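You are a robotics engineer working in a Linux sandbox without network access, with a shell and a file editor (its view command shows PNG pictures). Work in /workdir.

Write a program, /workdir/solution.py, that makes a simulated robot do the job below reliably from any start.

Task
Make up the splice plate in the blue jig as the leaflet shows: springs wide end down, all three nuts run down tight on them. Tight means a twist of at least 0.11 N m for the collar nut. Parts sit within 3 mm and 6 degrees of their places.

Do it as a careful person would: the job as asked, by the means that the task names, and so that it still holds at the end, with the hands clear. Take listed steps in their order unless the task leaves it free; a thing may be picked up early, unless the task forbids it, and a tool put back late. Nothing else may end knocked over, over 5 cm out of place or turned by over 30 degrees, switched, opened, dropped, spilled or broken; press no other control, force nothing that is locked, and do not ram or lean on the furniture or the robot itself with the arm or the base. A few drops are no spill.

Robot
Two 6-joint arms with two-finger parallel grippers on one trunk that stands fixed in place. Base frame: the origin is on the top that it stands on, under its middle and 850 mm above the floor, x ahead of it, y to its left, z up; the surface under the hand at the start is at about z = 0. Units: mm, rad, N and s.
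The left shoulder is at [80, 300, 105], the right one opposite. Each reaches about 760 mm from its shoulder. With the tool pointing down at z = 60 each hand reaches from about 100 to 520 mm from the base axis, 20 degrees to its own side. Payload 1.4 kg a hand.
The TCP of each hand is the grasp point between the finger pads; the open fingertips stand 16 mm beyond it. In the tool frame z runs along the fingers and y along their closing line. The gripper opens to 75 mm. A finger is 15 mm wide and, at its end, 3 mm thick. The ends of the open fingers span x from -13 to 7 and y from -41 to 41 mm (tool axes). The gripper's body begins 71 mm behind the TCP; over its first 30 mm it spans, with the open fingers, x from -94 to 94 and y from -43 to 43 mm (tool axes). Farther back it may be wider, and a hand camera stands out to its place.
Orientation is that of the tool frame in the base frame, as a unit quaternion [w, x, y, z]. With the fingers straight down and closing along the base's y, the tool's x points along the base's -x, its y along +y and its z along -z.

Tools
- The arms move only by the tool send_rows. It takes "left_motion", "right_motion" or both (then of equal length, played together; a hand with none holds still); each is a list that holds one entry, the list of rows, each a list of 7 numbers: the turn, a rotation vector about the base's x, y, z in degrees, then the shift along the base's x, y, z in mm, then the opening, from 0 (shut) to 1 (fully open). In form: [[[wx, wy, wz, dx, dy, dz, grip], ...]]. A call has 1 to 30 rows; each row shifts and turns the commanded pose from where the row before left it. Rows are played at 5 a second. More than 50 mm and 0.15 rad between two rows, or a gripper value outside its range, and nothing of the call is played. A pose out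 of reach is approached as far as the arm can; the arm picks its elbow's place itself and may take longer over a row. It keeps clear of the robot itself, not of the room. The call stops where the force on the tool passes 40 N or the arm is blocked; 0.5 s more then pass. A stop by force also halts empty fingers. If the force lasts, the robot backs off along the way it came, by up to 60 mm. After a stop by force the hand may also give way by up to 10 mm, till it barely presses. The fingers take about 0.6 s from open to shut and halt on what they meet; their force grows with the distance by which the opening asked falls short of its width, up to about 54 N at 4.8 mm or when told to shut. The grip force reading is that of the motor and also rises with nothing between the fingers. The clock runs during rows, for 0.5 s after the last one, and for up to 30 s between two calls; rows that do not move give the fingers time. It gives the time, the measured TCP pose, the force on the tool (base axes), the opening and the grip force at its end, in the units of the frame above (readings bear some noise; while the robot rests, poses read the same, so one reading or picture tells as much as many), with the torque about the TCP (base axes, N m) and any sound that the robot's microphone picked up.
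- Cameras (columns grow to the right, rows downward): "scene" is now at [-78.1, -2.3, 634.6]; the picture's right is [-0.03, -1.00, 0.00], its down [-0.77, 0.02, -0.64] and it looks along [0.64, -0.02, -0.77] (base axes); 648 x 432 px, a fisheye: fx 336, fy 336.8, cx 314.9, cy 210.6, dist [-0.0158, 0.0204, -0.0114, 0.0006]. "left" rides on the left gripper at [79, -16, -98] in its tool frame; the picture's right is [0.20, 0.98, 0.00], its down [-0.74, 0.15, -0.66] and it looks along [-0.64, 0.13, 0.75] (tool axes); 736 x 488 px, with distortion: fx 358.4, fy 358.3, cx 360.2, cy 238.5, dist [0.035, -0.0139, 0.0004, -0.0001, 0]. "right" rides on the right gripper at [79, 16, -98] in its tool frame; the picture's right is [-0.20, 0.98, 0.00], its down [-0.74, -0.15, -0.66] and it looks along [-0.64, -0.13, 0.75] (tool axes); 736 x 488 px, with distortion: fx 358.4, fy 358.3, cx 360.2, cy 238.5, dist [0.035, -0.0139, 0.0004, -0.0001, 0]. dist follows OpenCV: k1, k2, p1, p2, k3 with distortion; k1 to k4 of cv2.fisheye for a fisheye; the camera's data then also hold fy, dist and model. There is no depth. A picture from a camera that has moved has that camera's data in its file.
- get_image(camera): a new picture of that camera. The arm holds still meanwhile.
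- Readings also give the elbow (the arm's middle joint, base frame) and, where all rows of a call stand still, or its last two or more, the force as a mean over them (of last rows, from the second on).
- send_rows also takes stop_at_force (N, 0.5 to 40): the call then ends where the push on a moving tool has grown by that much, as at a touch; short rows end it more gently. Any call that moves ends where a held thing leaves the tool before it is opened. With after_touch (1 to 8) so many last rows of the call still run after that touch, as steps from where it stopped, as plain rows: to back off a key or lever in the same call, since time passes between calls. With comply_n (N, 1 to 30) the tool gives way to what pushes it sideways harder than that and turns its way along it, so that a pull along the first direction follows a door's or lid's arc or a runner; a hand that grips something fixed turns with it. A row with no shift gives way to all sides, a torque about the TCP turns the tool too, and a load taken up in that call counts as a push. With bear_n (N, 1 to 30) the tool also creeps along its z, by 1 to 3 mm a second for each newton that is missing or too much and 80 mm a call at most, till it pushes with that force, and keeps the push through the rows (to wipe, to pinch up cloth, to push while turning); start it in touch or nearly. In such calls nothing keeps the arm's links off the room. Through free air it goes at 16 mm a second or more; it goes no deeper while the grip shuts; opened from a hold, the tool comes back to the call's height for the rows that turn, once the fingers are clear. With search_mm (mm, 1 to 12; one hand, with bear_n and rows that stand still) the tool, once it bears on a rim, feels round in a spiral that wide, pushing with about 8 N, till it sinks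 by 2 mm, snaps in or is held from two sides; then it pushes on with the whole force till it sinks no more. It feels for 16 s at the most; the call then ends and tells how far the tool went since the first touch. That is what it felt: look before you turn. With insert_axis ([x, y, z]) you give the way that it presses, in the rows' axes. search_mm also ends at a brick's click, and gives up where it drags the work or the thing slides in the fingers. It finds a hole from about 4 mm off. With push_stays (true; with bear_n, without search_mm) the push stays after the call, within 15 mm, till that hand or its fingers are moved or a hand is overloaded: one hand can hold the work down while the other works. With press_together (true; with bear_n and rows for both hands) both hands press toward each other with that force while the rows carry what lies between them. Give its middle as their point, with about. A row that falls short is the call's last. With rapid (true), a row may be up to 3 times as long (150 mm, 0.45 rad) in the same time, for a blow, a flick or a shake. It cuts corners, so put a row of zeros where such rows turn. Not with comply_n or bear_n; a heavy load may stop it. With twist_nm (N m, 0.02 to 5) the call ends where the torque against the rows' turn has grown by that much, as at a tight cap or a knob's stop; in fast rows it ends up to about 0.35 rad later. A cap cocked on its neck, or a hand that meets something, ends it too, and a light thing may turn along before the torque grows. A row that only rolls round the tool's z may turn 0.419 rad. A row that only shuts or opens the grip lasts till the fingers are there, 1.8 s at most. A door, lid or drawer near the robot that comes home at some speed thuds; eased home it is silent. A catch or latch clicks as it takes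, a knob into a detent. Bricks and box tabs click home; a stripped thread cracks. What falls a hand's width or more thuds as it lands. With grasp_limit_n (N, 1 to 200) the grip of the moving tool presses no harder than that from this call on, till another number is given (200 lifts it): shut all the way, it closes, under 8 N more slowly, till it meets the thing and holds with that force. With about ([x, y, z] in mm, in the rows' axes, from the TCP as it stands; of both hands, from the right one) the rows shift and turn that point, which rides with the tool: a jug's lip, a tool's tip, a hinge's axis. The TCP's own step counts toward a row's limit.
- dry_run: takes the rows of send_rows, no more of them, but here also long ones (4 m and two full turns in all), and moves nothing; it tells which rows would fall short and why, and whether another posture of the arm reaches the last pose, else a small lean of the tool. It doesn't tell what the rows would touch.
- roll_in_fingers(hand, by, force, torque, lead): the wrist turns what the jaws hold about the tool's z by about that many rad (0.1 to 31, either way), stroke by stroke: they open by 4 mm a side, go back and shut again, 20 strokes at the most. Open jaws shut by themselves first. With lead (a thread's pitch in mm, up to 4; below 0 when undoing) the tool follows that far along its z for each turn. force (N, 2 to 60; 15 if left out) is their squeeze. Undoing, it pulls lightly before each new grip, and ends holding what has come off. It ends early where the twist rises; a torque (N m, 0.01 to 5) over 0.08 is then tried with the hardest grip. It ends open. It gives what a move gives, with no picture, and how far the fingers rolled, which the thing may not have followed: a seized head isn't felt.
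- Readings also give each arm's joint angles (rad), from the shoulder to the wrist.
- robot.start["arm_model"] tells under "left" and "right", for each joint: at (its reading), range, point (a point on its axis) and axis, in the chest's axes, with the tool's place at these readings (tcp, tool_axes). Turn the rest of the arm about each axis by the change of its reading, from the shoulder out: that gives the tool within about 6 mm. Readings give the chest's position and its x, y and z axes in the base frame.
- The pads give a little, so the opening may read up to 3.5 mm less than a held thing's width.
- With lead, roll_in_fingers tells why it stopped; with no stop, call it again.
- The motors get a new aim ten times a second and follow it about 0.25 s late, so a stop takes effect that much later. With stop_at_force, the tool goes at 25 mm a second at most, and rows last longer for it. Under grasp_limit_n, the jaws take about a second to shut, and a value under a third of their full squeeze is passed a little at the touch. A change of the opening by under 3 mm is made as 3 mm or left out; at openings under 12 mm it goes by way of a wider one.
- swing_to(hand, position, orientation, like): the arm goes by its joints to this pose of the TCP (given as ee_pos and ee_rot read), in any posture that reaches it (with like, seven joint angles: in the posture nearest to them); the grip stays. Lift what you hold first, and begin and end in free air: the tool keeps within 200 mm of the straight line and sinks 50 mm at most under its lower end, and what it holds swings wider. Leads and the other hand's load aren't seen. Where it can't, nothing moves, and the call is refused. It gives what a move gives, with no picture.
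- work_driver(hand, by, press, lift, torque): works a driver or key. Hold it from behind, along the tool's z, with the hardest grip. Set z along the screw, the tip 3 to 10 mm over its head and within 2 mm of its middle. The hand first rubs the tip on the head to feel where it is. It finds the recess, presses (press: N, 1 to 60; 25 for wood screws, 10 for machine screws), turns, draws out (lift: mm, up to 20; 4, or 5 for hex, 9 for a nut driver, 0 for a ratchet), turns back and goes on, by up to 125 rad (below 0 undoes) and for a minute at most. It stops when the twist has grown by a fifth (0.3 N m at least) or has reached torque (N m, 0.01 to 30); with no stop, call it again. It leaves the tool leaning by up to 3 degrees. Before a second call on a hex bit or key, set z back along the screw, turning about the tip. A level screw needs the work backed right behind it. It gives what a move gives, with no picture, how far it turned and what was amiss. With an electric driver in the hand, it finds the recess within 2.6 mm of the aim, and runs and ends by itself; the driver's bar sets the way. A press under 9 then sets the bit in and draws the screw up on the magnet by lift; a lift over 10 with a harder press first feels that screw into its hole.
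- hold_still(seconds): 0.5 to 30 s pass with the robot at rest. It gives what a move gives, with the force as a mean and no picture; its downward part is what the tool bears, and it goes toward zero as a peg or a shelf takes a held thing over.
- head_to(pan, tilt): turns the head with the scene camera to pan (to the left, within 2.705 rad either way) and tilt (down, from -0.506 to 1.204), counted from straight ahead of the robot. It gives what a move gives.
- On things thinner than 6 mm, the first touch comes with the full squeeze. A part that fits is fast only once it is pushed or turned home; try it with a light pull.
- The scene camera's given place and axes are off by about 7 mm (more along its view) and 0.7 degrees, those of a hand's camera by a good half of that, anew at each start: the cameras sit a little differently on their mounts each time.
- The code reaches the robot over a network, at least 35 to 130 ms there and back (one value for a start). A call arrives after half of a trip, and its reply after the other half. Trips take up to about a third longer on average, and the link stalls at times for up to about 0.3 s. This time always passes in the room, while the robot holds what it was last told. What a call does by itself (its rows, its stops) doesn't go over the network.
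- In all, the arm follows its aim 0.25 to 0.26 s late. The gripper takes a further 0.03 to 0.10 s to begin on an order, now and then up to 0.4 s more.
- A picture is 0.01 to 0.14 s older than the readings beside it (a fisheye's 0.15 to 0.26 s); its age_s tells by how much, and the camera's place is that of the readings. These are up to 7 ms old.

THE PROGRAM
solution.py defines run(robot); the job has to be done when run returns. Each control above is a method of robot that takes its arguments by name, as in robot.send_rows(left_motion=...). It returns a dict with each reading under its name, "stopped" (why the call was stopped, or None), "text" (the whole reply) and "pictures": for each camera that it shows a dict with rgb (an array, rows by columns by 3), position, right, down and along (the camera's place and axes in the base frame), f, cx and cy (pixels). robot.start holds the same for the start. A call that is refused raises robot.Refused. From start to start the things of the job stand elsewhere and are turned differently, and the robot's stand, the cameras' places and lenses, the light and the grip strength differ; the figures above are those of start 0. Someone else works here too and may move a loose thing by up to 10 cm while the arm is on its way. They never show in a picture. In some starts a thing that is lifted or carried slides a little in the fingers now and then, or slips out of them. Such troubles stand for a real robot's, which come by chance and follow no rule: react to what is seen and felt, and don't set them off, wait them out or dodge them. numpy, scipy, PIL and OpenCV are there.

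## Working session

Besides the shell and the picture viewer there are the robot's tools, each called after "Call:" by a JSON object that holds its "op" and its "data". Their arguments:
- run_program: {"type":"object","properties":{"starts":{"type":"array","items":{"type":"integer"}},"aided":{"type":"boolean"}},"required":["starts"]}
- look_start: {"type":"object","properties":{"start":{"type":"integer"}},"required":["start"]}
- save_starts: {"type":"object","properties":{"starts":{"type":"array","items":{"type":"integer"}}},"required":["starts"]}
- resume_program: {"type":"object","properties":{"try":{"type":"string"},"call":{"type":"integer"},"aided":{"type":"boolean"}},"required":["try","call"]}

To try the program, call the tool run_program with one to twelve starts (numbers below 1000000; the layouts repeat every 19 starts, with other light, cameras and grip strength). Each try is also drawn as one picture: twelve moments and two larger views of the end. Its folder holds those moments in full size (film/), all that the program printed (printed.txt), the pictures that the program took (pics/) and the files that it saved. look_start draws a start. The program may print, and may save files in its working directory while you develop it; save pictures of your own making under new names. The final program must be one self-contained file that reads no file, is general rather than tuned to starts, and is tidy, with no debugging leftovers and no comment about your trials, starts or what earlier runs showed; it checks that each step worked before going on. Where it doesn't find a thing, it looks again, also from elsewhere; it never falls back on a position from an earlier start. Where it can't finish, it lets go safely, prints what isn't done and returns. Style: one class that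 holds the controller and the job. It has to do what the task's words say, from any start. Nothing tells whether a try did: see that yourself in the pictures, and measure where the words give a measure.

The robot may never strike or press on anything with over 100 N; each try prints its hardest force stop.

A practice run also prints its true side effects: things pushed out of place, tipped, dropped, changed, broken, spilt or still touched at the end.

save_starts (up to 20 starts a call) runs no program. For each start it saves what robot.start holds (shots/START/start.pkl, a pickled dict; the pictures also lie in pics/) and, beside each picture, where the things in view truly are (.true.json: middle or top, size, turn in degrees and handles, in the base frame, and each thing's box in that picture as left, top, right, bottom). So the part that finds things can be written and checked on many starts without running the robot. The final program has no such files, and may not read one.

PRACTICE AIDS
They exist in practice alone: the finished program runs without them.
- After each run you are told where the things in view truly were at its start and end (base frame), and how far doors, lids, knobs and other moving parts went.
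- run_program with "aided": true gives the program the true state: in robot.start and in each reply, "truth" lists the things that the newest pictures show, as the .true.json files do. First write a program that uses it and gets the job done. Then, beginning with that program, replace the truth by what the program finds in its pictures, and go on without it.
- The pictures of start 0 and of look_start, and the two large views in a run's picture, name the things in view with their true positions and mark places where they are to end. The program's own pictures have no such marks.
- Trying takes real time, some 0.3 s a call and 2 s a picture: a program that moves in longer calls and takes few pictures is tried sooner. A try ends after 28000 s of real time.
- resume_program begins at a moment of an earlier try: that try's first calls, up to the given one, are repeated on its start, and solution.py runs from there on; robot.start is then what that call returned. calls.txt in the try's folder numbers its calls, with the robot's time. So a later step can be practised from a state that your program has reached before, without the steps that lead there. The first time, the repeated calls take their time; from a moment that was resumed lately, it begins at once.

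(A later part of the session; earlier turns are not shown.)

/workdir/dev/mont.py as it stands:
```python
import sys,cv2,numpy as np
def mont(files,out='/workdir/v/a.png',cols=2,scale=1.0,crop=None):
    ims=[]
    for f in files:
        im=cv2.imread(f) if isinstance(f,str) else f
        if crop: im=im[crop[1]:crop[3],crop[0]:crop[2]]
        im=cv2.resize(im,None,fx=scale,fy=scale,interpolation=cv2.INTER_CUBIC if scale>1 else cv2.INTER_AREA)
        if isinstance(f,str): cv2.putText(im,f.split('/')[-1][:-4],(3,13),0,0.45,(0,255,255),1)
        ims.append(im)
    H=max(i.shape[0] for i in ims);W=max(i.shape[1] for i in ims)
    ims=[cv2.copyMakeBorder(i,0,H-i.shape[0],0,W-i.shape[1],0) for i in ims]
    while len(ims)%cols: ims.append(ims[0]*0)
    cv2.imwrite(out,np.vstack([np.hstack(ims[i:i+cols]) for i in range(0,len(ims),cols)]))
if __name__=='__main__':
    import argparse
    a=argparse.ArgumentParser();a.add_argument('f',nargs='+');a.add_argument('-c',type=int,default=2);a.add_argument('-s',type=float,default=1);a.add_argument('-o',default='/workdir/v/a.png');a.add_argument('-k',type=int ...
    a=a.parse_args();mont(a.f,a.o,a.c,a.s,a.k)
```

```bash
cd /workdir; cat src/10_geometry.py src/20_shapes.py src/30_vision.py
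```

```text
"""Make up the splice plate in the blue jig: bolts, plate, washers, springs, nuts.

Everything is planned in the jig's frame: the origin lies on the bench under the middle pocket,
x points to the leaflet, y along the jig and z up. Lengths are in mm, angles in degrees unless
they are joint angles, and poses are 4 x 4 matrices. The arms' readings are several mm and degrees
off, so a joint-space correction is learned from the hand cameras' views of the jig and the board,
and every part is measured by fitting its outline to a close picture before it is gripped or set in.
"""
from types import SimpleNamespace

import cv2
import numpy as np
from scipy.spatial.transform import Rotation

EX, EY, EZ = np.eye(3)


# ------------------------------------------------------------------------------------- geometry

def turn(axis, degrees):
    """The rotation matrix for a turn about a unit axis."""
    return Rotation.from_rotvec(np.multiply(axis, degrees), degrees=True).as_matrix()


def pose_of(position=(0, 0, 0), rotation=np.eye(3)):
    pose = np.eye(4)
    pose[:3, :3], pose[:3, 3] = rotation, position
    return pose


def inverse(pose):
    return pose_of(-pose[:3, 3] @ pose[:3, :3], pose[:3, :3].T)


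def apply(pose, points):
    return np.asarray(points, float) @ pose[:3, :3].T + pose[:3, 3]


def shifted(pose, shift):
    return pose_of(pose[:3, 3] + shift, pose[:3, :3])


def nudged(pose, step):
    """The pose after a step: a shift and a rotation vector about the pose's own origin."""
    return pose_of(pose[:3, 3] + step[:3], turn(step[3:], 1) @ pose[:3, :3])


def step_between(start, end):
    rotation = Rotation.from_matrix(end[:3, :3] @ start[:3, :3].T)
    return np.r_[end[:3, 3] - start[:3, 3], rotation.as_rotvec(degrees=True)]


def unit(vectors):
    return vectors / np.maximum(np.linalg.norm(vectors, axis=-1, keepdims=True), 1e-9)


def lean_of(pose):
    """How far the pose's z axis is from straight up."""
    return np.degrees(np.arccos(np.clip(pose[2, 2], -1, 1)))


def bearing(vector):
    return np.degrees(np.arctan2(vector[1], vector[0]))


def wrapped(degrees, period=360):
    return (degrees + period / 2) % period - period / 2


def gap(first, second):
    """The level distance between two poses."""
    return np.linalg.norm(first[:2, 3] - second[:2, 3])


# --------------------------------------------------------------------------------------- shapes
# An edge list has a row for each point: place, direction and, for a wire, its radius.

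EDGE_WEIGHT = 0.5


def polyline(corners, spacing, closed=False, wire=0.0):
    corners = np.array(corners, float)
    rows = []
    for start, end in zip(corners, np.roll(corners, -1, 0) if closed else corners[1:]):
        count = max(1, round(np.linalg.norm(end - start) / spacing))
        along = (np.arange(count)[:, None] + 0.5) / count
        rows.append(np.c_[start + along * (end - start), np.tile(np.r_[unit(end - start), wire], (count, 1))])
    return np.vstack(rows)


def rectangle(x, y, half_x, half_y, z, spacing):
    """A level rectangle, anticlockwise seen from above."""
    return polyline([(x + i * half_x, y + j * half_y, z) for i, j in ((-1, -1), (1, -1), (1, 1), (-1, 1))],
                    spacing, closed=True)


def circle(radius, z, count):
    angle = np.arange(count) * 2 * np.pi / count
    cos, sin, zero = np.cos(angle), np.sin(angle), np.zeros(count)
    return np.c_[radius * cos, radius * sin, zero + z, -sin, cos, zero, zero]


def placed(pose, edges):
    return np.c_[apply(pose, edges[:, :3]), edges[:, 3:6] @ pose[:3, :3].T, edges[:, 6]]


def unhidden(edges, eye, solid, depth):
    """The edges whose line of sight to the eye does not pass through a solid."""
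    distances = np.geomspace(0.8, depth, 26)
    path = edges[:, None, :3] + distances[:, None] * unit(eye - edges[:, :3])[:, None]
    return edges[~solid(*np.moveaxis(path, -1, 0)).any(1)]


BOARD_TOP, JIG_TOP, FRAME_TOP, PITCH = 12.0, 27.8, 36.0, 100.0
BOARD_X, BOARD_Y = (-100.0, 290.0), 425.0
POCKETS = (-PITCH, 0.0, PITCH)
LEAFLET_FOOT, LEAFLET_BACK, LEAFLET_SIDE, LEAFLET_TOP, LEAFLET_SLOPE = 96.0, 290.0, 210.0, 277.0, 0.506

FINGER_Z = np.array([-60.0, -48.0, -30.0, -11.0, 0.0, 15.0, 16.0])
FINGER_OUTER = np.array([24.0, 23.5, 16.1, 8.1, 5.95, 3.3, 3.1])
FINGER_INNER = 3.9 * (16 - FINGER_Z) / 68 - 0.4
FINGER_FAR = np.array([-70.0, -62.0, -46.5, -29.9, -20.3, -4.1, -3.0])
FINGER_NEAR = 7.0


def finger_edges(opening):
    """The edges of both fingers that their own camera sees, in the tool frame."""
    edges = []
    for side in (-1, 1):
        inner, outer = side * (opening / 2 + FINGER_INNER), side * (opening / 2 + FINGER_OUTER)
        near = np.full(len(FINGER_Z), FINGER_NEAR)
        edges += [polyline(np.c_[near, outer, FINGER_Z][1:6], 2.5),
                  polyline(np.c_[near, inner, FINGER_Z][[1, 5]], 3),
                  polyline(np.c_[FINGER_FAR, inner, FINGER_Z][[3, 4, 6]], 2.5),
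                  polyline([(FINGER_FAR[-1], inner[-1], 16), (FINGER_NEAR - 2, inner[-1], 16)], 1.5),
                  polyline([(FINGER_NEAR, inner[-1], 16), (FINGER_NEAR, outer[-1], 16)], 1.5)]
    return np.vstack(edges)


def finger_corners(opening, side):
    return np.vstack([np.c_[x, side * (opening / 2 + y), FINGER_Z]
                      for x in (np.full(len(FINGER_Z), FINGER_NEAR), FINGER_FAR) for y in (FINGER_INNER, FINGER_OUTER)])


def finger_solid(opening):
    def solid(x, y, z):
        side = np.abs(y) - opening / 2
        return ((z < 17) & (x < FINGER_NEAR + 0.7) & (x > np.interp(z, FINGER_Z, FINGER_FAR) - 1)
                & (side > np.interp(z, FINGER_Z, FINGER_INNER) - 0.7) & (side < np.interp(z, FINGER_Z, FINGER_OUTER) + 1))
    return solid


def in_leaflet(x, y, z, margin=0.0):
    return ((np.abs(y) < LEAFLET_SIDE + margin) & (z < LEAFLET_TOP + margin) & (x < LEAFLET_BACK + margin)
            & (x > LEAFLET_FOOT - margin + LEAFLET_SLOPE * (z - BOARD_TOP)))


def fixture_solid(covered):
    def solid(x, y, z):
        base = (np.abs(x) < 35.2) & (np.abs(y) < 134.6) & (z < JIG_TOP - 0.3)
        frames = (np.abs(x) < 19.8) & (np.abs(wrapped(y, PITCH)) < 29.7) & (np.abs(y) < 135) & (z < FRAME_TOP - 0.3)
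        plate = covered & (np.abs(x) < 24.5) & (np.abs(y) < 128) & (z > FRAME_TOP - 1) & (z < FRAME_TOP + 6.5)
        return base | frames | plate | in_leaflet(x, y, z, 4)
    return solid


def board_edges():
    edges = rectangle(np.mean(BOARD_X), 0, np.ptp(BOARD_X) / 2, BOARD_Y, BOARD_TOP, 7)
    return edges[(edges[:, 0] < BOARD_X[1] - 1) | (np.abs(edges[:, 1]) > LEAFLET_SIDE + 40)]


def blue_edges(eye):
    """The borders of the jig's blue as seen from the eye, with the blue to their left."""
    rim = rectangle(0, 0, 35.7, 135, JIG_TOP, 5)
    rim[(np.cross(rim[:, 3:6], EZ) * (eye - rim[:, :3])).sum(1) > 0, 2] = BOARD_TOP
    frames = np.vstack([rectangle(0, y, 20.2, 30, FRAME_TOP, 4) for y in POCKETS])
    frames[:, 3:6] *= -1
    return np.vstack([rim, frames])


def jig_edges():
    return np.vstack([rectangle(0, 0, 35.4, 135, JIG_TOP, 5), rectangle(0, 0, 36, 135, BOARD_TOP, 6)]
                     + [rectangle(0, y, *size) for y in POCKETS
                        for size in ((20.2, 30, FRAME_TOP, 3), (7.95, 18.9, FRAME_TOP, 3), (20, 30, JIG_TOP, 6))])


# --------------------------------------------------------------------------------------- vision

def make_view(picture, pose):
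    """A picture with its camera's pose and the maps that outlines are matched against."""
    rgb = np.asarray(picture['rgb'], np.float32)
    log = np.log(cv2.GaussianBlur(rgb, (0, 0), 0.7) + 25)
    gx, gy = cv2.Sobel(log, -1, 1, 0, scale=1 / 8), cv2.Sobel(log, -1, 0, 1, scale=1 / 8)
    energy = (gx * gx + gy * gy).sum(2)
    floor = max(0.02, 3 * np.sqrt(np.median(energy)))
    grain = np.dstack([(gx * gx - gy * gy).sum(2), 2 * (gx * gy).sum(2)])
    return SimpleNamespace(
        pose=pose, log=log, floor=floor, grain=grain / (energy + floor ** 2)[..., None],
        focal=np.array([picture['f'], picture.get('fy', picture['f'])]),
        centre=np.array([picture['cx'], picture['cy']]),
        dist=np.array(picture.get('dist', np.zeros(5)), float),
        fisheye=picture.get('model') == 'fisheye', clear=np.ones(log.shape[:2], np.uint8))


def camera_pose(picture):
    axes = np.array([picture['right'], picture['down'], picture['along']], float).T
    return pose_of(picture['position'], Rotation.from_matrix(axes).as_matrix())


def project(view, points):
    """The pixels of points; those far outside the field of view land outside the picture."""
    local = apply(inverse(view.pose), points)
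    x, y = (local[..., i] / np.maximum(local[..., 2], 1.0) for i in (0, 1))
    r2 = x * x + y * y
    if view.fisheye:
        radius = np.sqrt(r2) + 1e-9
        angle = np.arctan(radius)
        gain = angle * np.polyval(np.r_[view.dist[3::-1], 1], angle ** 2) / radius
        return np.stack([x * gain, y * gain], -1) * view.focal + view.centre
    k1, k2, p1, p2, k3 = view.dist
    x, y, r2 = np.clip(x, -5, 5), np.clip(y, -5, 5), np.minimum(r2, 2.5)
    gain = 1 + r2 * (k1 + r2 * (k2 + r2 * k3))
    return np.stack([x * gain + 2 * p1 * x * y + p2 * (r2 + 2 * x * x),
                     y * gain + p1 * (r2 + 2 * y * y) + 2 * p2 * x * y], -1) * view.focal + view.centre


def back_project(view, pixel, height):
    """The point at this height that a hand camera sees at a pixel."""
    matrix = np.array([[view.focal[0], 0, view.centre[0]], [0, view.focal[1], view.centre[1]], EZ])
    ideal = cv2.undistortPoints(np.array([[pixel]], float), matrix, view.dist).ravel()
    ray = view.pose[:3, :3] @ np.r_[ideal, 1]
    return view.pose[:3, 3] + ray * (height - view.pose[2, 3]) / min(ray[2], -1e-3)


def sample(image, pixels):
    """The image's values at a two-dimensional array of pixels; zero outside the image."""
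    return cv2.remap(image, pixels.astype(np.float32), None, cv2.INTER_LINEAR)


def in_sight(view, pixels):
    column, row = np.round(pixels).astype(int).T
    height, width = view.clear.shape
    inside = (column > 3) & (column < width - 4) & (row > 3) & (row < height - 4)
    inside[inside] = view.clear[row[inside], column[inside]] > 0
    return inside


def blueness(view):
    return np.clip((view.log[..., 2] - np.maximum(view.log[..., 0], view.log[..., 1]) - 0.08) / 0.25, 0, 1)


def greenness(view):
    red, green, blue = np.moveaxis(view.log, -1, 0)
    return np.clip(np.minimum(green - red - 0.05, green - blue + 0.03) / 0.12, 0, 1)


def trace(view, edges):
    """The edge points in sight, with their pixels and the edges' normals in the picture."""
    pixels = project(view, edges[:, :3])
    seen = in_sight(view, pixels)
    edges, pixels = edges[seen], pixels[seen]
    along = unit(project(view, edges[:, :3] + 0.5 * edges[:, 3:6]) - pixels)
    return edges, pixels, np.c_[-along[:, 1], along[:, 0]]


def grain_match(grain, pixels, normals):
    """For each row of pixels, how well the picture's edges run across the normals (-1 to 1)."""
    values = sample(grain, pixels)
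    return values[..., 0] * (normals[:, 0] ** 2 - normals[:, 1] ** 2) + values[..., 1] * 2 * normals.prod(1)


def support(view, edges):
    """The mean match of the edges in sight with the picture, and the share that is in sight."""
    shown, pixels, normals = trace(view, edges)
    if len(shown) < 8:
        return 0.0, 0.0
    return grain_match(view.grain, pixels[None], normals).mean(), len(shown) / len(edges)


def find_edges(view, edges, reach, shade=None):
    """Seeks the picture's edge across each edge point, within reach pixels.

    With a shade map the edge must be a step of that map, down toward the right of its direction.
    Returns the points, the distances to the edges found and their gradients by the points' places.
    """
    edges, pixels, normals = trace(view, edges)
    if len(edges) == 0:
        return np.zeros((0, 3)), np.zeros(0), np.zeros((0, 3))
    points = edges[:, :3]
    gradient = np.stack([((project(view, points + 0.2 * axis) - pixels) * normals).sum(1) / 0.2
                         for axis in np.eye(3)], -1)
    offsets = np.arange(-reach - 1.0, reach + 1.1, 0.5 if reach < 6 else 1.0)
    across = pixels[:, None] + offsets[:, None] * normals[:, None]
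    image = view.log if shade is None else shade[..., None]

    def slope(shift):
        place = across + (shift[:, None] * normals)[:, None]
        ahead, aside = normals[:, None], normals[:, None, ::-1] * [1.1, -1.1]
        rise = sum(sample(image, place + k * aside + 0.8 * ahead) - sample(image, place + k * aside - 0.8 * ahead)
                   for k in (-1, 0, 1)) / 4.8
        return rise if shade is not None else np.linalg.norm(rise, axis=2)

    half_width = edges[:, 6] * np.linalg.norm(gradient, axis=1)
    if shade is not None:
        outward = np.sign((np.cross(edges[:, 3:6], EZ) * gradient).sum(1))
        strength, least = -outward[:, None] * slope(half_width), 0.08
    elif half_width.any():
        strength, least = np.sqrt(slope(half_width) * slope(-half_width)), view.floor
    else:
        strength, least = slope(half_width), view.floor
    before, peak, after = strength[:, :-2], strength[:, 1:-1], strength[:, 2:]
    merit = (np.minimum(peak, 3 * least) * ((peak > before) & (peak >= after) & (peak > least))
             * np.exp(-0.5 * (offsets[1:-1] / (0.7 * reach)) ** 2))
    rows = np.flatnonzero(merit.max(1) > 0)
    best = merit[rows].argmax(1)
    a, b, c = before[rows, best], peak[rows, best], after[rows, best]
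    distance = offsets[best + 1] + 0.5 * (offsets[1] - offsets[0]) * (a - c) / (a - 2 * b + c)
    return points[rows], distance, gradient[rows]


def solve_step(found, origin, stiffness, offset, scale):
    """The robust step about origin that brings points onto their edges, and its information.

    The prior has this stiffness (inverse covariance) and lies at minus offset.
    """
    points, distance, gradient = (np.concatenate(column) for column in zip(*found))
    jacobian = np.c_[gradient, np.radians(np.cross(points - origin, gradient))]
    step = np.zeros(6)
    for _ in range(5):
        weight = EDGE_WEIGHT / max(scale, 1) ** 2 / (1 + ((distance - jacobian @ step) / scale) ** 2) ** 2
        information = jacobian.T * weight @ jacobian
        step = np.linalg.solve(information + stiffness, jacobian.T * weight @ distance - stiffness @ offset)
    return step, information


def fit_pose(views, edges_of, pose, prior, stiffness, reaches=(4, 3, 2, 2)):
    """Refines a pose so that edges_of(view, pose) lies on the pictures' edges."""
    for reach in reaches:
        found = [find_edges(view, edges_of(view, pose), reach) for view in views]
        step, _ = solve_step(found, pose[:3, 3], stiffness, step_between(prior, pose), reach / 2.5)
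        pose = nudged(pose, step)
    return pose


def spread(*sigmas, axes=np.eye(3)):
    """The stiffness of a prior with these standard deviations of shift and turn along the axes."""
    frame = np.kron(np.eye(2), axes)
    return frame @ np.diag(1 / np.square(sigmas)) @ frame.T


def best_shifts(view, edges, shifts, grain, count=1):
    """The shifts of a set of edges that match the picture best, each with its match."""
    shown, pixels, normals = trace(view, edges)
    if len(shown) < max(8, 0.3 * len(edges)):
        return []
    middle = shown[:, :3].mean(0)
    flow = np.stack([project(view, shown[:, :3] + axis) - pixels for axis in np.eye(3)])
    far = project(view, middle + shifts) - project(view, middle)
    near = shifts @ (project(view, middle + np.eye(3)) - project(view, middle))
    moved = pixels + np.tensordot(shifts, flow, 1) + (far - near)[:, None]
    match = grain_match(grain, moved, normals).mean(1)
    best = []
    for _ in range(count):
        index = match.argmax()
        best.append((match[index], shifts[index]))
        match[np.linalg.norm(shifts - shifts[index], axis=1) < 3] = -1
    return best


def shift_grid(radius, step, axes=(EX, EY)):
    line = np.arange(-radius, radius + 1e-6, step) if radius else np.zeros(1)
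    grid = np.stack(np.meshgrid(*[line] * len(axes)), -1).reshape(-1, len(axes))
    return grid[np.linalg.norm(grid, axis=1) <= radius + step / 2] @ np.array(axes)
```

```bash
cd /workdir; cat src/40_arm.py src/50_job.py dev/lib.py dev/base0.py dev/calib4.py
```

```text
# ------------------------------------------------------------------------------------------ arm
# Joint angles: azimuth, shoulder, elbow bend, wrist pitch, wrist yaw, roll.

SHOULDER_OUT, SHOULDER_UP, UPPER_ARM, FOREARM, WRIST_LINK = 20.0, 105.0, 264.05, 252.2, 74.0
ELBOW_KINK = np.radians(13.77)
WRIST_IN_TOOL = np.array([-43.0, 0.0, -167.0])
JOINT_LOW = np.radians([-140, -85, 14, -86, -86, -116])
JOINT_HIGH = np.radians([140, 115, 158, 86.5, 86, 116])
DOWN = np.diag([-1.0, 1.0, -1.0])


def arm_points(base, joints):
    """The elbow, the wrist's pitch joint and the wrist's centre."""
    azimuth, shoulder, bend, pitch = joints[:4]
    slopes = shoulder + np.array([0, bend, bend + ELBOW_KINK + pitch])
    lengths = np.array([UPPER_ARM, FOREARM, WRIST_LINK])
    out = SHOULDER_OUT + np.cumsum(lengths * np.sin(slopes))
    return np.c_[base[0] + out * np.cos(azimuth), base[1] + out * np.sin(azimuth),
                 SHOULDER_UP + np.cumsum(lengths * np.cos(slopes))]


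def spin(axis, angle):
    cos, sin, (i, j) = np.cos(angle), np.sin(angle), ((axis + 1) % 3, (axis + 2) % 3)
    matrix = np.eye(3)
    matrix[i, i], matrix[i, j], matrix[j, i], matrix[j, j] = cos, -sin, sin, cos
    return matrix


def tool_pose(base, joints):
    rotation = (spin(2, joints[0]) @ spin(1, joints[1:4].sum() + ELBOW_KINK)
                @ spin(0, joints[4]) @ spin(2, joints[5]))
    return pose_of(arm_points(base, joints)[2] - rotation @ WRIST_IN_TOOL, rotation)


def joints_for(base, pose):
    """The joint angles for a tool pose; beyond reach the elbow comes out straight."""
    wrist = apply(pose, WRIST_IN_TOOL) - [base[0], base[1], SHOULDER_UP]
    azimuth = np.arctan2(wrist[1], wrist[0])
    local = spin(2, -azimuth) @ pose[:3, :3]
    slope = np.arctan2(local[0, 2], local[2, 2]) % (2 * np.pi)
    out = np.hypot(*wrist[:2]) - SHOULDER_OUT - WRIST_LINK * np.sin(slope)
    up = wrist[2] - WRIST_LINK * np.cos(slope)
    bend = np.arccos(np.clip((out ** 2 + up ** 2 - UPPER_ARM ** 2 - FOREARM ** 2) / (2 * UPPER_ARM * FOREARM), -1, 1))
    shoulder = np.arctan2(out, up) - np.arctan2(FOREARM * np.sin(bend), UPPER_ARM + FOREARM * np.cos(bend))
    return np.array([azimuth, shoulder, bend, slope - shoulder - bend - ELBOW_KINK,
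                     np.arcsin(np.clip(-local[1, 2], -1, 1)), np.arctan2(local[1, 0], local[1, 1])])


def joint_errors(joints, errors):
    """How far the true joint angles are from those read: six offsets, and four joints' sag."""
    slopes = np.cumsum(joints[1:4]) + [0, 0, ELBOW_KINK]
    lever = np.sin(slopes)
    sag = [0, lever[0] + 0.7 * lever[1] - 1, lever[1] - 1 + 0.4 * lever[2], lever[2], np.sin(joints[4]), 0]
    return np.radians(errors[:6] + np.r_[0, errors[6:10], 0] * sag)


ERROR_SIGMAS = np.r_[1.2, 2.0, 2.5, 2.5, 2.0, 3.0, 0.8, 0.8, 0.8, 0.8, 1.5, 1.5, 1.5]


# ------------------------------------------------------------------------------------------ job

class SpliceJob:
    """Drives both arms through the leaflet's steps, checking each with the hand cameras."""

    def __init__(self, robot):
        self.robot = robot
        self.reading = robot.start
        self.stand = np.eye(4)
        self.state = np.zeros(3 + 2 * len(ERROR_SIGMAS))
        self.covariance = np.diag(np.r_[12.0, 12.0, 2.0, ERROR_SIGMAS, ERROR_SIGMAS] ** 2)
        self.arms = []
        for index, side in enumerate(('left', 'right')):
            first = 3 + index * len(ERROR_SIGMAS)
            arm = SimpleNamespace(side=side, base=np.array(robot.start['arm_model'][side]['point'][0][:2]),
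                                  errors=slice(first, first + len(ERROR_SIGMAS)), trim=np.eye(4), grip=1.0,
                                  calibrated=False, held=None)
            arm.command = self.read_pose(arm)
            arm.mount = inverse(arm.command) @ camera_pose(robot.start['pictures'][side])
            self.arms.append(arm)
        self.covered = False

    # ------------------------------------------------------------------ readings and calibration

    def read_pose(self, arm):
        w, x, y, z = self.reading[f'{arm.side}_ee_rot']
        return pose_of(self.reading[f'{arm.side}_ee_pos'], Rotation.from_quat([x, y, z, w]).as_matrix())

    def opening(self, arm):
        return self.reading[f'{arm.side}_width']

    def footing(self, state):
        """The robot's base frame within the jig's frame."""
        return pose_of((*state[:2], 0), spin(2, np.radians(state[2]))) @ self.stand

    def modelled(self, arm, joints, state):
        errors = state[arm.errors]
        true = tool_pose(arm.base, joints + joint_errors(joints, errors))
        return self.footing(state) @ true @ pose_of(errors[10:])

    def tool(self, arm):
        """Where the tool truly is."""
        return arm.trim @ self.modelled(arm, joints_for(arm.base, self.read_pose(arm)), self.state)

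    def joints_at(self, arm, pose):
        """The joint readings at which the tool truly has this pose."""
        errors = self.state[arm.errors]
        true = joints_for(arm.base, inverse(arm.trim @ self.footing(self.state)) @ pose @ pose_of(-errors[10:]))
        return true - joint_errors(true - joint_errors(true, errors), errors)

    def look(self, arm):
        """Takes a picture with the hand's camera and corrects the arm's model by what is fixed in it."""
        picture = self.robot.get_image(camera=arm.side)['pictures'][arm.side]
        arm.trim = np.eye(4)
        view = make_view(picture, arm.mount)
        self.mask_gripper(view, self.opening(arm))
        view.arm = arm
        self.register(view)
        return view

    @staticmethod
    def mask_gripper(view, opening):
        """Marks what the gripper hides in a view whose pose is still that in the tool frame."""
        rail = [(x, y, z) for x in (10, -95) for y in (-opening / 2 - 26, opening / 2 + 26) for z in (-57, -68)]
        solids = [finger_corners(opening, side).reshape(4, -1, 3)[:, i:i + 2].reshape(-1, 3)
                  for side in (-1, 1) for i in range(len(FINGER_Z) - 1)]
        for corners in solids + [rail]:
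            cv2.fillConvexPoly(view.clear, cv2.convexHull(project(view, corners).round().astype(np.int32)), 0)
        view.clear = cv2.erode(view.clear, np.ones((9, 9), np.uint8))

    def calibrate_mount(self, arm, pictures):
        """Finds how the camera sits on the hand from pictures of the open fingers."""
        edges = finger_edges(self.opening(arm))
        views = [make_view(picture, arm.mount) for picture in pictures]
        grain = cv2.GaussianBlur(np.mean([view.grain for view in views], 0), (0, 0), 1.2)
        right, down, along = arm.mount[:3, :3].T
        _, shift = max((best_shifts(views[0], edges, shift_grid(11, 0.5, (right, down)) + depth * along, grain)[0]
                        for depth in np.arange(-12, 12.1, 3)), key=lambda best: best[0])
        fingers = fit_pose(views, lambda view, pose: placed(pose, edges), pose_of(shift), np.eye(4),
                           spread(5, 5, 5, 0.3, 0.3, 0.3), (4, 3, 2, 2, 2))
        if max(support(view, placed(fingers, edges))[0] for view in views) < 0.4:
            return False
        arm.mount = inverse(fingers) @ arm.mount
        return True

    def register(self, view):
        """Sets the view's pose by the jig and the board in it: one Kalman update of the arm's model."""
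        arm = view.arm
        joints = joints_for(arm.base, self.read_pose(arm))
        expected = self.modelled(arm, joints, self.state)
        slopes = np.zeros((6, len(self.state)))
        for index in [0, 1, 2, *range(arm.errors.start, arm.errors.stop)]:
            changed = self.modelled(arm, joints, self.state + 0.01 * np.eye(len(self.state))[index])
            slopes[:, index] = step_between(expected, changed) / 0.01
        doubt = slopes @ self.covariance @ slopes.T + np.diag(np.square([0.8, 0.8, 0.8, 0.25, 0.25, 0.25]))
        stiffness = np.linalg.inv(doubt)
        view.pose = expected @ arm.mount
        eye, solid = view.pose[:3, 3], fixture_solid(self.covered)
        board = unhidden(board_edges(), eye, solid, 300)
        border, fine = unhidden(blue_edges(eye), eye, solid, 60), unhidden(jig_edges(), eye, solid, 60)
        blue, green = blueness(view), greenness(view)
        widest = np.clip(4 * np.sqrt(np.trace(doubt[:3, :3])), 7, 60)
        tool = expected
        for reach in [*np.geomspace(widest, 5, 2 + int(widest / 10)), 3, 2, 2]:
            sets = (((border, blue), (board, green)) if reach > 4 else ((fine, None), (board, None)))
            found = [find_edges(view, edges, reach, shade) for edges, shade in sets]
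            found = [(points, distance, -gradient) for points, distance, gradient in found]
            step, information = solve_step(found, tool[:3, 3], stiffness, step_between(expected, tool), reach / 2.5)
            tool = nudged(tool, step)
            view.pose = tool @ arm.mount
        view.anchored = support(view, fine)
        if arm.calibrated or view.anchored[0] > 0.45:
            gain = self.covariance @ slopes.T
            self.state = self.state + gain @ stiffness @ step_between(expected, tool)
            self.covariance -= gain @ information @ np.linalg.inv(np.eye(6) + doubt @ information) @ gain.T
            arm.trim = tool @ inverse(self.modelled(arm, joints, self.state))
        view.tool = self.tool(arm)
        view.pose = view.tool @ arm.mount
        view.doubt = np.linalg.inv(stiffness + information)
        view.opening = self.opening(arm)

import glob,pickle,json,sys,os
sys.path.insert(0,'/workdir/dev')
from mont import mont
for _f in sorted(glob.glob('/workdir/src/*.py')): exec(compile(open(_f).read(),_f,'exec'))
def qm(q): return Rotation.from_quat([q[1],q[2],q[3],q[0]]).as_matrix()
def loadpic(f):
    d=json.load(open(f+'.json')); d['rgb']=cv2.imread(f+'.png')[...,::-1]; return d
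def frames(run):
    L=pickle.load(open(run+'/log.pkl','rb')); fs=sorted(glob.glob(run+'/pics/*.png'),key=lambda f:int(os.path.basename(f).split('_')[0])); fs=[f[:-4] for f in fs if '/000_' not in f]
    j=0;out=[];last=None
    for n,t,k,e,dt in L:
        if n=='get_image': out.append((fs[j],k['camera'],last,t)); j+=1
        elif 'left_ee_pos' in e: last=e
    return out
def overlay(view,edges,k=3,box=None,color=(0,0,255),pad=15,size=None):
    im=np.clip(np.exp(view.log)-25,0,255); im=(255*(im/255)**.75).astype(np.uint8)[...,::-1]
    uv=project(view,edges[:,:3]) if len(edges) else np.zeros((0,2))
    if box is None:
        c=(uv.min(0)+uv.max(0))/2; r=(uv.max(0)-uv.min(0)).max()/2+pad; box=[*(c-r),*(c+r)]
    if size: k=size/(box[2]-box[0])
    M=np.array([[k,0,-box[0]*k],[0,k,-box[1]*k]],float)
    o=cv2.warpAffine(np.ascontiguousarray(im),M,(int(round((box[2]-box[0])*k)),int(round((box[3]-box[1])*k))),flags=cv2.INTER_CUBIC)
    for p in uv:
        if abs(p).max()<2000: cv2.circle(o,tuple(((p-box[:2])*k*16).astype(int)),14,color,-1,cv2.LINE_AA,4)
    return o
import numpy as np, pickle, time, os, sys
from scipy.spatial.transform import Rotation as Rot
DOWN=np.diag([-1.,1.,-1.])
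def rz(d): return Rot.from_euler('z',d,degrees=True).as_matrix()
def ry(d): return Rot.from_euler('y',d,degrees=True).as_matrix()
def rx(d): return Rot.from_euler('x',d,degrees=True).as_matrix()
def qm(q): return Rot.from_quat([q[1],q[2],q[3],q[0]]).as_matrix()
class B:
    def __init__(s,robot):
        s.r=robot; s.last=robot.start; s.log=[]; s.grip={'left':1.,'right':1.}
        s.cmd={h:s.pose(h) for h in('left','right')}
    def pose(s,h): return np.array(s.last[h+'_ee_pos'],float),qm(s.last[h+'_ee_rot'])
    def call(s,name,tag='',**k):
        t=time.time()
        o=getattr(s.r,name)(**k); s.last=o if 'left_ee_pos' in o else s.last
        e={a:b for a,b in o.items() if a!='pictures'}
        e['pics']={c:{a:b for a,b in p.items() if a!='rgb'} for c,p in (o.get('pictures') or {}).items()}
        s.log.append((name,tag,k,e,time.time()-t))
        return o
    def go(s,h,p,R,grip=None,step=25,still=0,**k):
        p0,R0=s.cmd[h]; p=np.array(p,float)
        if grip is not None: s.grip[h]=grip
        w=Rot.from_matrix(R@R0.T).as_rotvec(degrees=True)
        n=int(max(1,np.ceil(np.linalg.norm(p-p0)/step),np.ceil(np.linalg.norm(w)/7)))
        rows=[[*map(float,w/n),*map(float,(p-p0)/n),s.grip[h]]]*n+[[0,0,0,0,0,0,s.grip[h]]]*still
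        for i in range(0,len(rows),30):
            o=s.call('send_rows',**{h+'_motion':[rows[i:i+30]]},**k)
        s.cmd[h]=(p,R)
        q,Q=s.pose(h)
        print(h,'to',p.round(1),'err',(q-p).round(1),Rot.from_matrix(Q@R.T).as_rotvec(degrees=True).round(1),'F',o[h+'_wrist_force'],'w',o[h+'_width'],o['stopped'],'t',o['time_s'])
        return o
    def pic(s,c,tag=''):
        return s.call('get_image',tag=tag,camera=c)
    def save(s): pickle.dump(s.log,open('log.pkl','wb'))
from lib import *
class Fake:
    def __init__(s,start): s.start=start
    def get_image(s,camera): return {'pictures':{camera:s.pic}}
def replay(s,run,J,verbose=False,job=None,n=32):
    if job is None:
        st=pickle.load(open(f'/workdir/shots/{s}/start.pkl','rb')); job=SpliceJob(Fake(st)); job.stand=pose_of((-J[0]+6,-J[1]-5,0))
        for a in job.arms: ok=job.calibrate_mount(a,[st['pictures'][a.side]]); assert ok
    V=[];E=[]
    for fn,h,e,t in frames(run)[:n]:
        if h=='scene' or e is None: continue
        arm=job.arms[h=='right']; job.reading=e; job.robot.pic=loadpic(fn); arm.trim=np.eye(4); p0=job.tool(arm)
        v=job.look(arm); v.fn=fn; V.append(v); d=step_between(p0,v.tool)
        if v.anchored[0]>.45: arm.calibrated=True
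        E.append(d)
        if verbose: print(fn[-9:],v.tool[:3,3].round(),d.round(1),np.round(v.anchored,2),np.sqrt(np.diag(v.doubt)).round(1))
    return job,V,np.array(E)
if __name__=='__main__':
    np.set_printoptions(linewidth=200,suppress=True)
    for s,J in [(0,(280,100)),(7,(280,50)),(8,(230,100)),(19,(280,100))]:
        job,V,E=replay(s,f'runs/004_start{s}',J,s==7)
        print(s,job.footing(job.state)[:2,3].round(1),job.state[2].round(1),job.state[3:16].round(1),job.state[16:].round(1))
        job,V,E=replay(s,f'runs/004_start{s}',J,False,job); print('  rms 2nd pass',np.sqrt((E**2).mean(0)).round(2),abs(E).max(0).round(1))
```

View /workdir/start0/pics/000_scene.png

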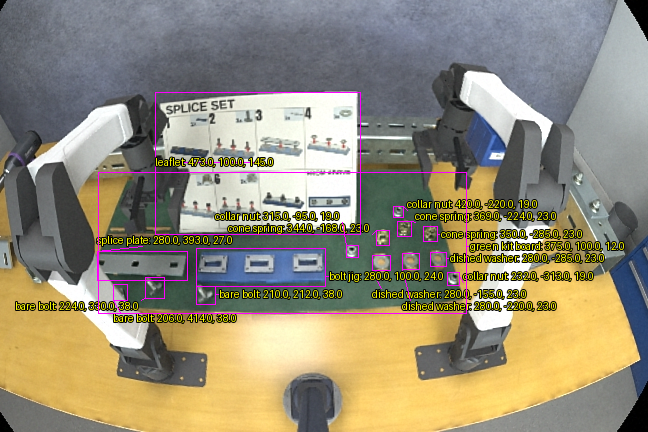

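```bash
cd /workdir; cat dev/mont.py; ls runs; ls runs/003_start0/pics | grep png | tr '\n' ' '; cat shots/0/pics/000_scene.true.json | head -c 5000
```

```text
import sys,cv2,numpy as np
def mont(files,out='/workdir/v/a.png',cols=2,scale=1.0,crop=None):
    ims=[]
    for f in files:
        im=cv2.imread(f) if isinstance(f,str) else f
        if crop: im=im[crop[1]:crop[3],crop[0]:crop[2]]
        im=cv2.resize(im,None,fx=scale,fy=scale,interpolation=cv2.INTER_CUBIC if scale>1 else cv2.INTER_AREA)
        if isinstance(f,str): cv2.putText(im,f.split('/')[-1][:-4],(3,13),0,0.45,(0,255,255),1)
        ims.append(im)
    H=max(i.shape[0] for i in ims);W=max(i.shape[1] for i in ims)
    ims=[cv2.copyMakeBorder(i,0,H-i.shape[0],0,W-i.shape[1],0) for i in ims]
    while len(ims)%cols: ims.append(ims[0]*0)
    cv2.imwrite(out,np.vstack([np.hstack(ims[i:i+cols]) for i in range(0,len(ims),cols)]))
if __name__=='__main__':
    import argparse
    a=argparse.ArgumentParser();a.add_argument('f',nargs='+');a.add_argument('-c',type=int,default=2);a.add_argument('-s',type=float,default=1);a.add_argument('-o',default='/workdir/v/a.png');a.add_argument('-k',type=int,nargs=4)
    a=a.parse_args();mont(a.f,a.o,a.c,a.s,a.k)
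002_start11
003_start0
004_start0
004_start19
004_start7
004_start8
005_start0
000_left.png 000_right.png 000_scene.png 003_left.png 006_left.png 009_left.png 011_left.png 013_left.png 015_left.png 018_left.png 021_left.png 023_left.png 026_left.png 028_right.png 030_right.png 032_right.png 035_right.png 037_right.png 039_scene.png {"time_s": 0.0, "things": [{"name": "splice plate", "centre": [280.0, 393.0, 27.0], "size": [250.0, 48.0, 6.0], "yaw": -90.0, "tilt": 0, "foot_top_z": [24.0, 30.0], "box": [97, 251, 187, 280]}, {"name": "bare bolt", "centre": [224.0, 330.0, 38.0], "size": [34.0, 12.0, 52.0], "yaw": 135.0, "tilt": 0, "foot_top_z": [12.0, 64.0], "box": [145, 277, 164, 298]}, {"name": "dished washer", "centre": [280.0, -155.0, 23.0], "size": [36.0, 36.0, 3.0], "yaw": -90.0, "tilt": 0, "foot_top_z": [21.0, 24.0], "box": [372, 255, 390, 270]}, {"name": "cone spring", "centre": [344.0, -168.0, 23.0], "size": [33.0, 31.0, 22.0], "yaw": -151.0, "tilt": 0, "foot_top_z": [12.0, 34.0], "box": [376, 230, 389, 245]}, {"name": "bare bolt", "centre": [206.0, 414.0, 38.0], "size": [34.0, 12.0, 52.0], "yaw": -150.0, "tilt": 0, "foot_top_z": [12.0, 64.0], "box": [113, 284, 127, 300]}, {"name": "dished washer", "centre": [280.0, -220.0, 23.0], "size": [36.0, 36.0, 3.0], "yaw": -90.0, "tilt": 0, "foot_top_z": [21.0, 24.0], "box": [402, 253, 419, 269]}, {"name": "cone spring", "centre": [369.0, -224.0, 23.0], "size": [33.0, 31.0, 22.0], "yaw": 128.0, "tilt": 0, "foot_top_z": [12.0, 34.0], "box": [397, 221, 411, 236]}, {"name": "bare bolt", "centre": [210.0, 212.0, 38.0], "size": [34.0, 12.0, 52.0], "yaw": 118.0, "tilt": 0, "foot_top_z": [12.0, 64.0], "box": [196, 286, 215, 304]}, {"name": "dished washer", "centre": [280.0, -285.0, 23.0], "size": [36.0, 36.0, 3.0], "yaw": -90.0, "tilt":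 0, "foot_top_z": [21.0, 24.0], "box": [430, 252, 446, 266]}, {"name": "cone spring", "centre": [350.0, -285.0, 23.0], "size": [33.0, 31.0, 22.0], "yaw": -90.0, "tilt": 0, "foot_top_z": [12.0, 34.0], "box": [423, 226, 437, 241]}, {"name": "collar nut", "centre": [315.0, -95.0, 19.0], "size": [26.0, 25.0, 13.0], "yaw": 154.0, "tilt": 0, "foot_top_z": [12.0, 25.0], "box": [346, 245, 358, 257]}, {"name": "collar nut", "centre": [420.0, -220.0, 19.0], "size": [26.0, 25.0, 13.0], "yaw": -90.0, "tilt": 0, "foot_top_z": [12.0, 25.0], "box": [393, 206, 403, 217]}, {"name": "collar nut", "centre": [232.0, -313.0, 19.0], "size": [26.0, 25.0, 13.0], "yaw": 175.0, "tilt": 0, "foot_top_z": [12.0, 25.0], "box": [447, 272, 459, 285]}, {"name": "bolt jig", "centre": [280.0, 100.0, 24.0], "size": [270.0, 72.0, 24.0], "yaw": -90.0, "tilt": 0, "foot_top_z": [12.0, 36.0], "box": [196, 248, 325, 286]}, {"name": "green kit board", "centre": [375.0, 100.0, 12.0], "size": [850.0, 390.0, 24.0], "yaw": -90.0, "tilt": 0, "foot_top_z": [0.0, 24.0], "box": [98, 172, 466, 313]}, {"name": "leaflet", "centre": [473.0, 100.0, 145.0], "size": [420.0, 193.0, 265.0], "yaw": -90.0, "tilt": 0, "foot_top_z": [12.0, 277.0], "box": [155, 92, 360, 234]}]}
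```

```bash
cd /workdir; python dev/mont.py runs/003_start0/pics/{011_left,021_left,026_left,030_right,032_right,035_right}.png -c 2 -s 1
```

```text
(no output)
```

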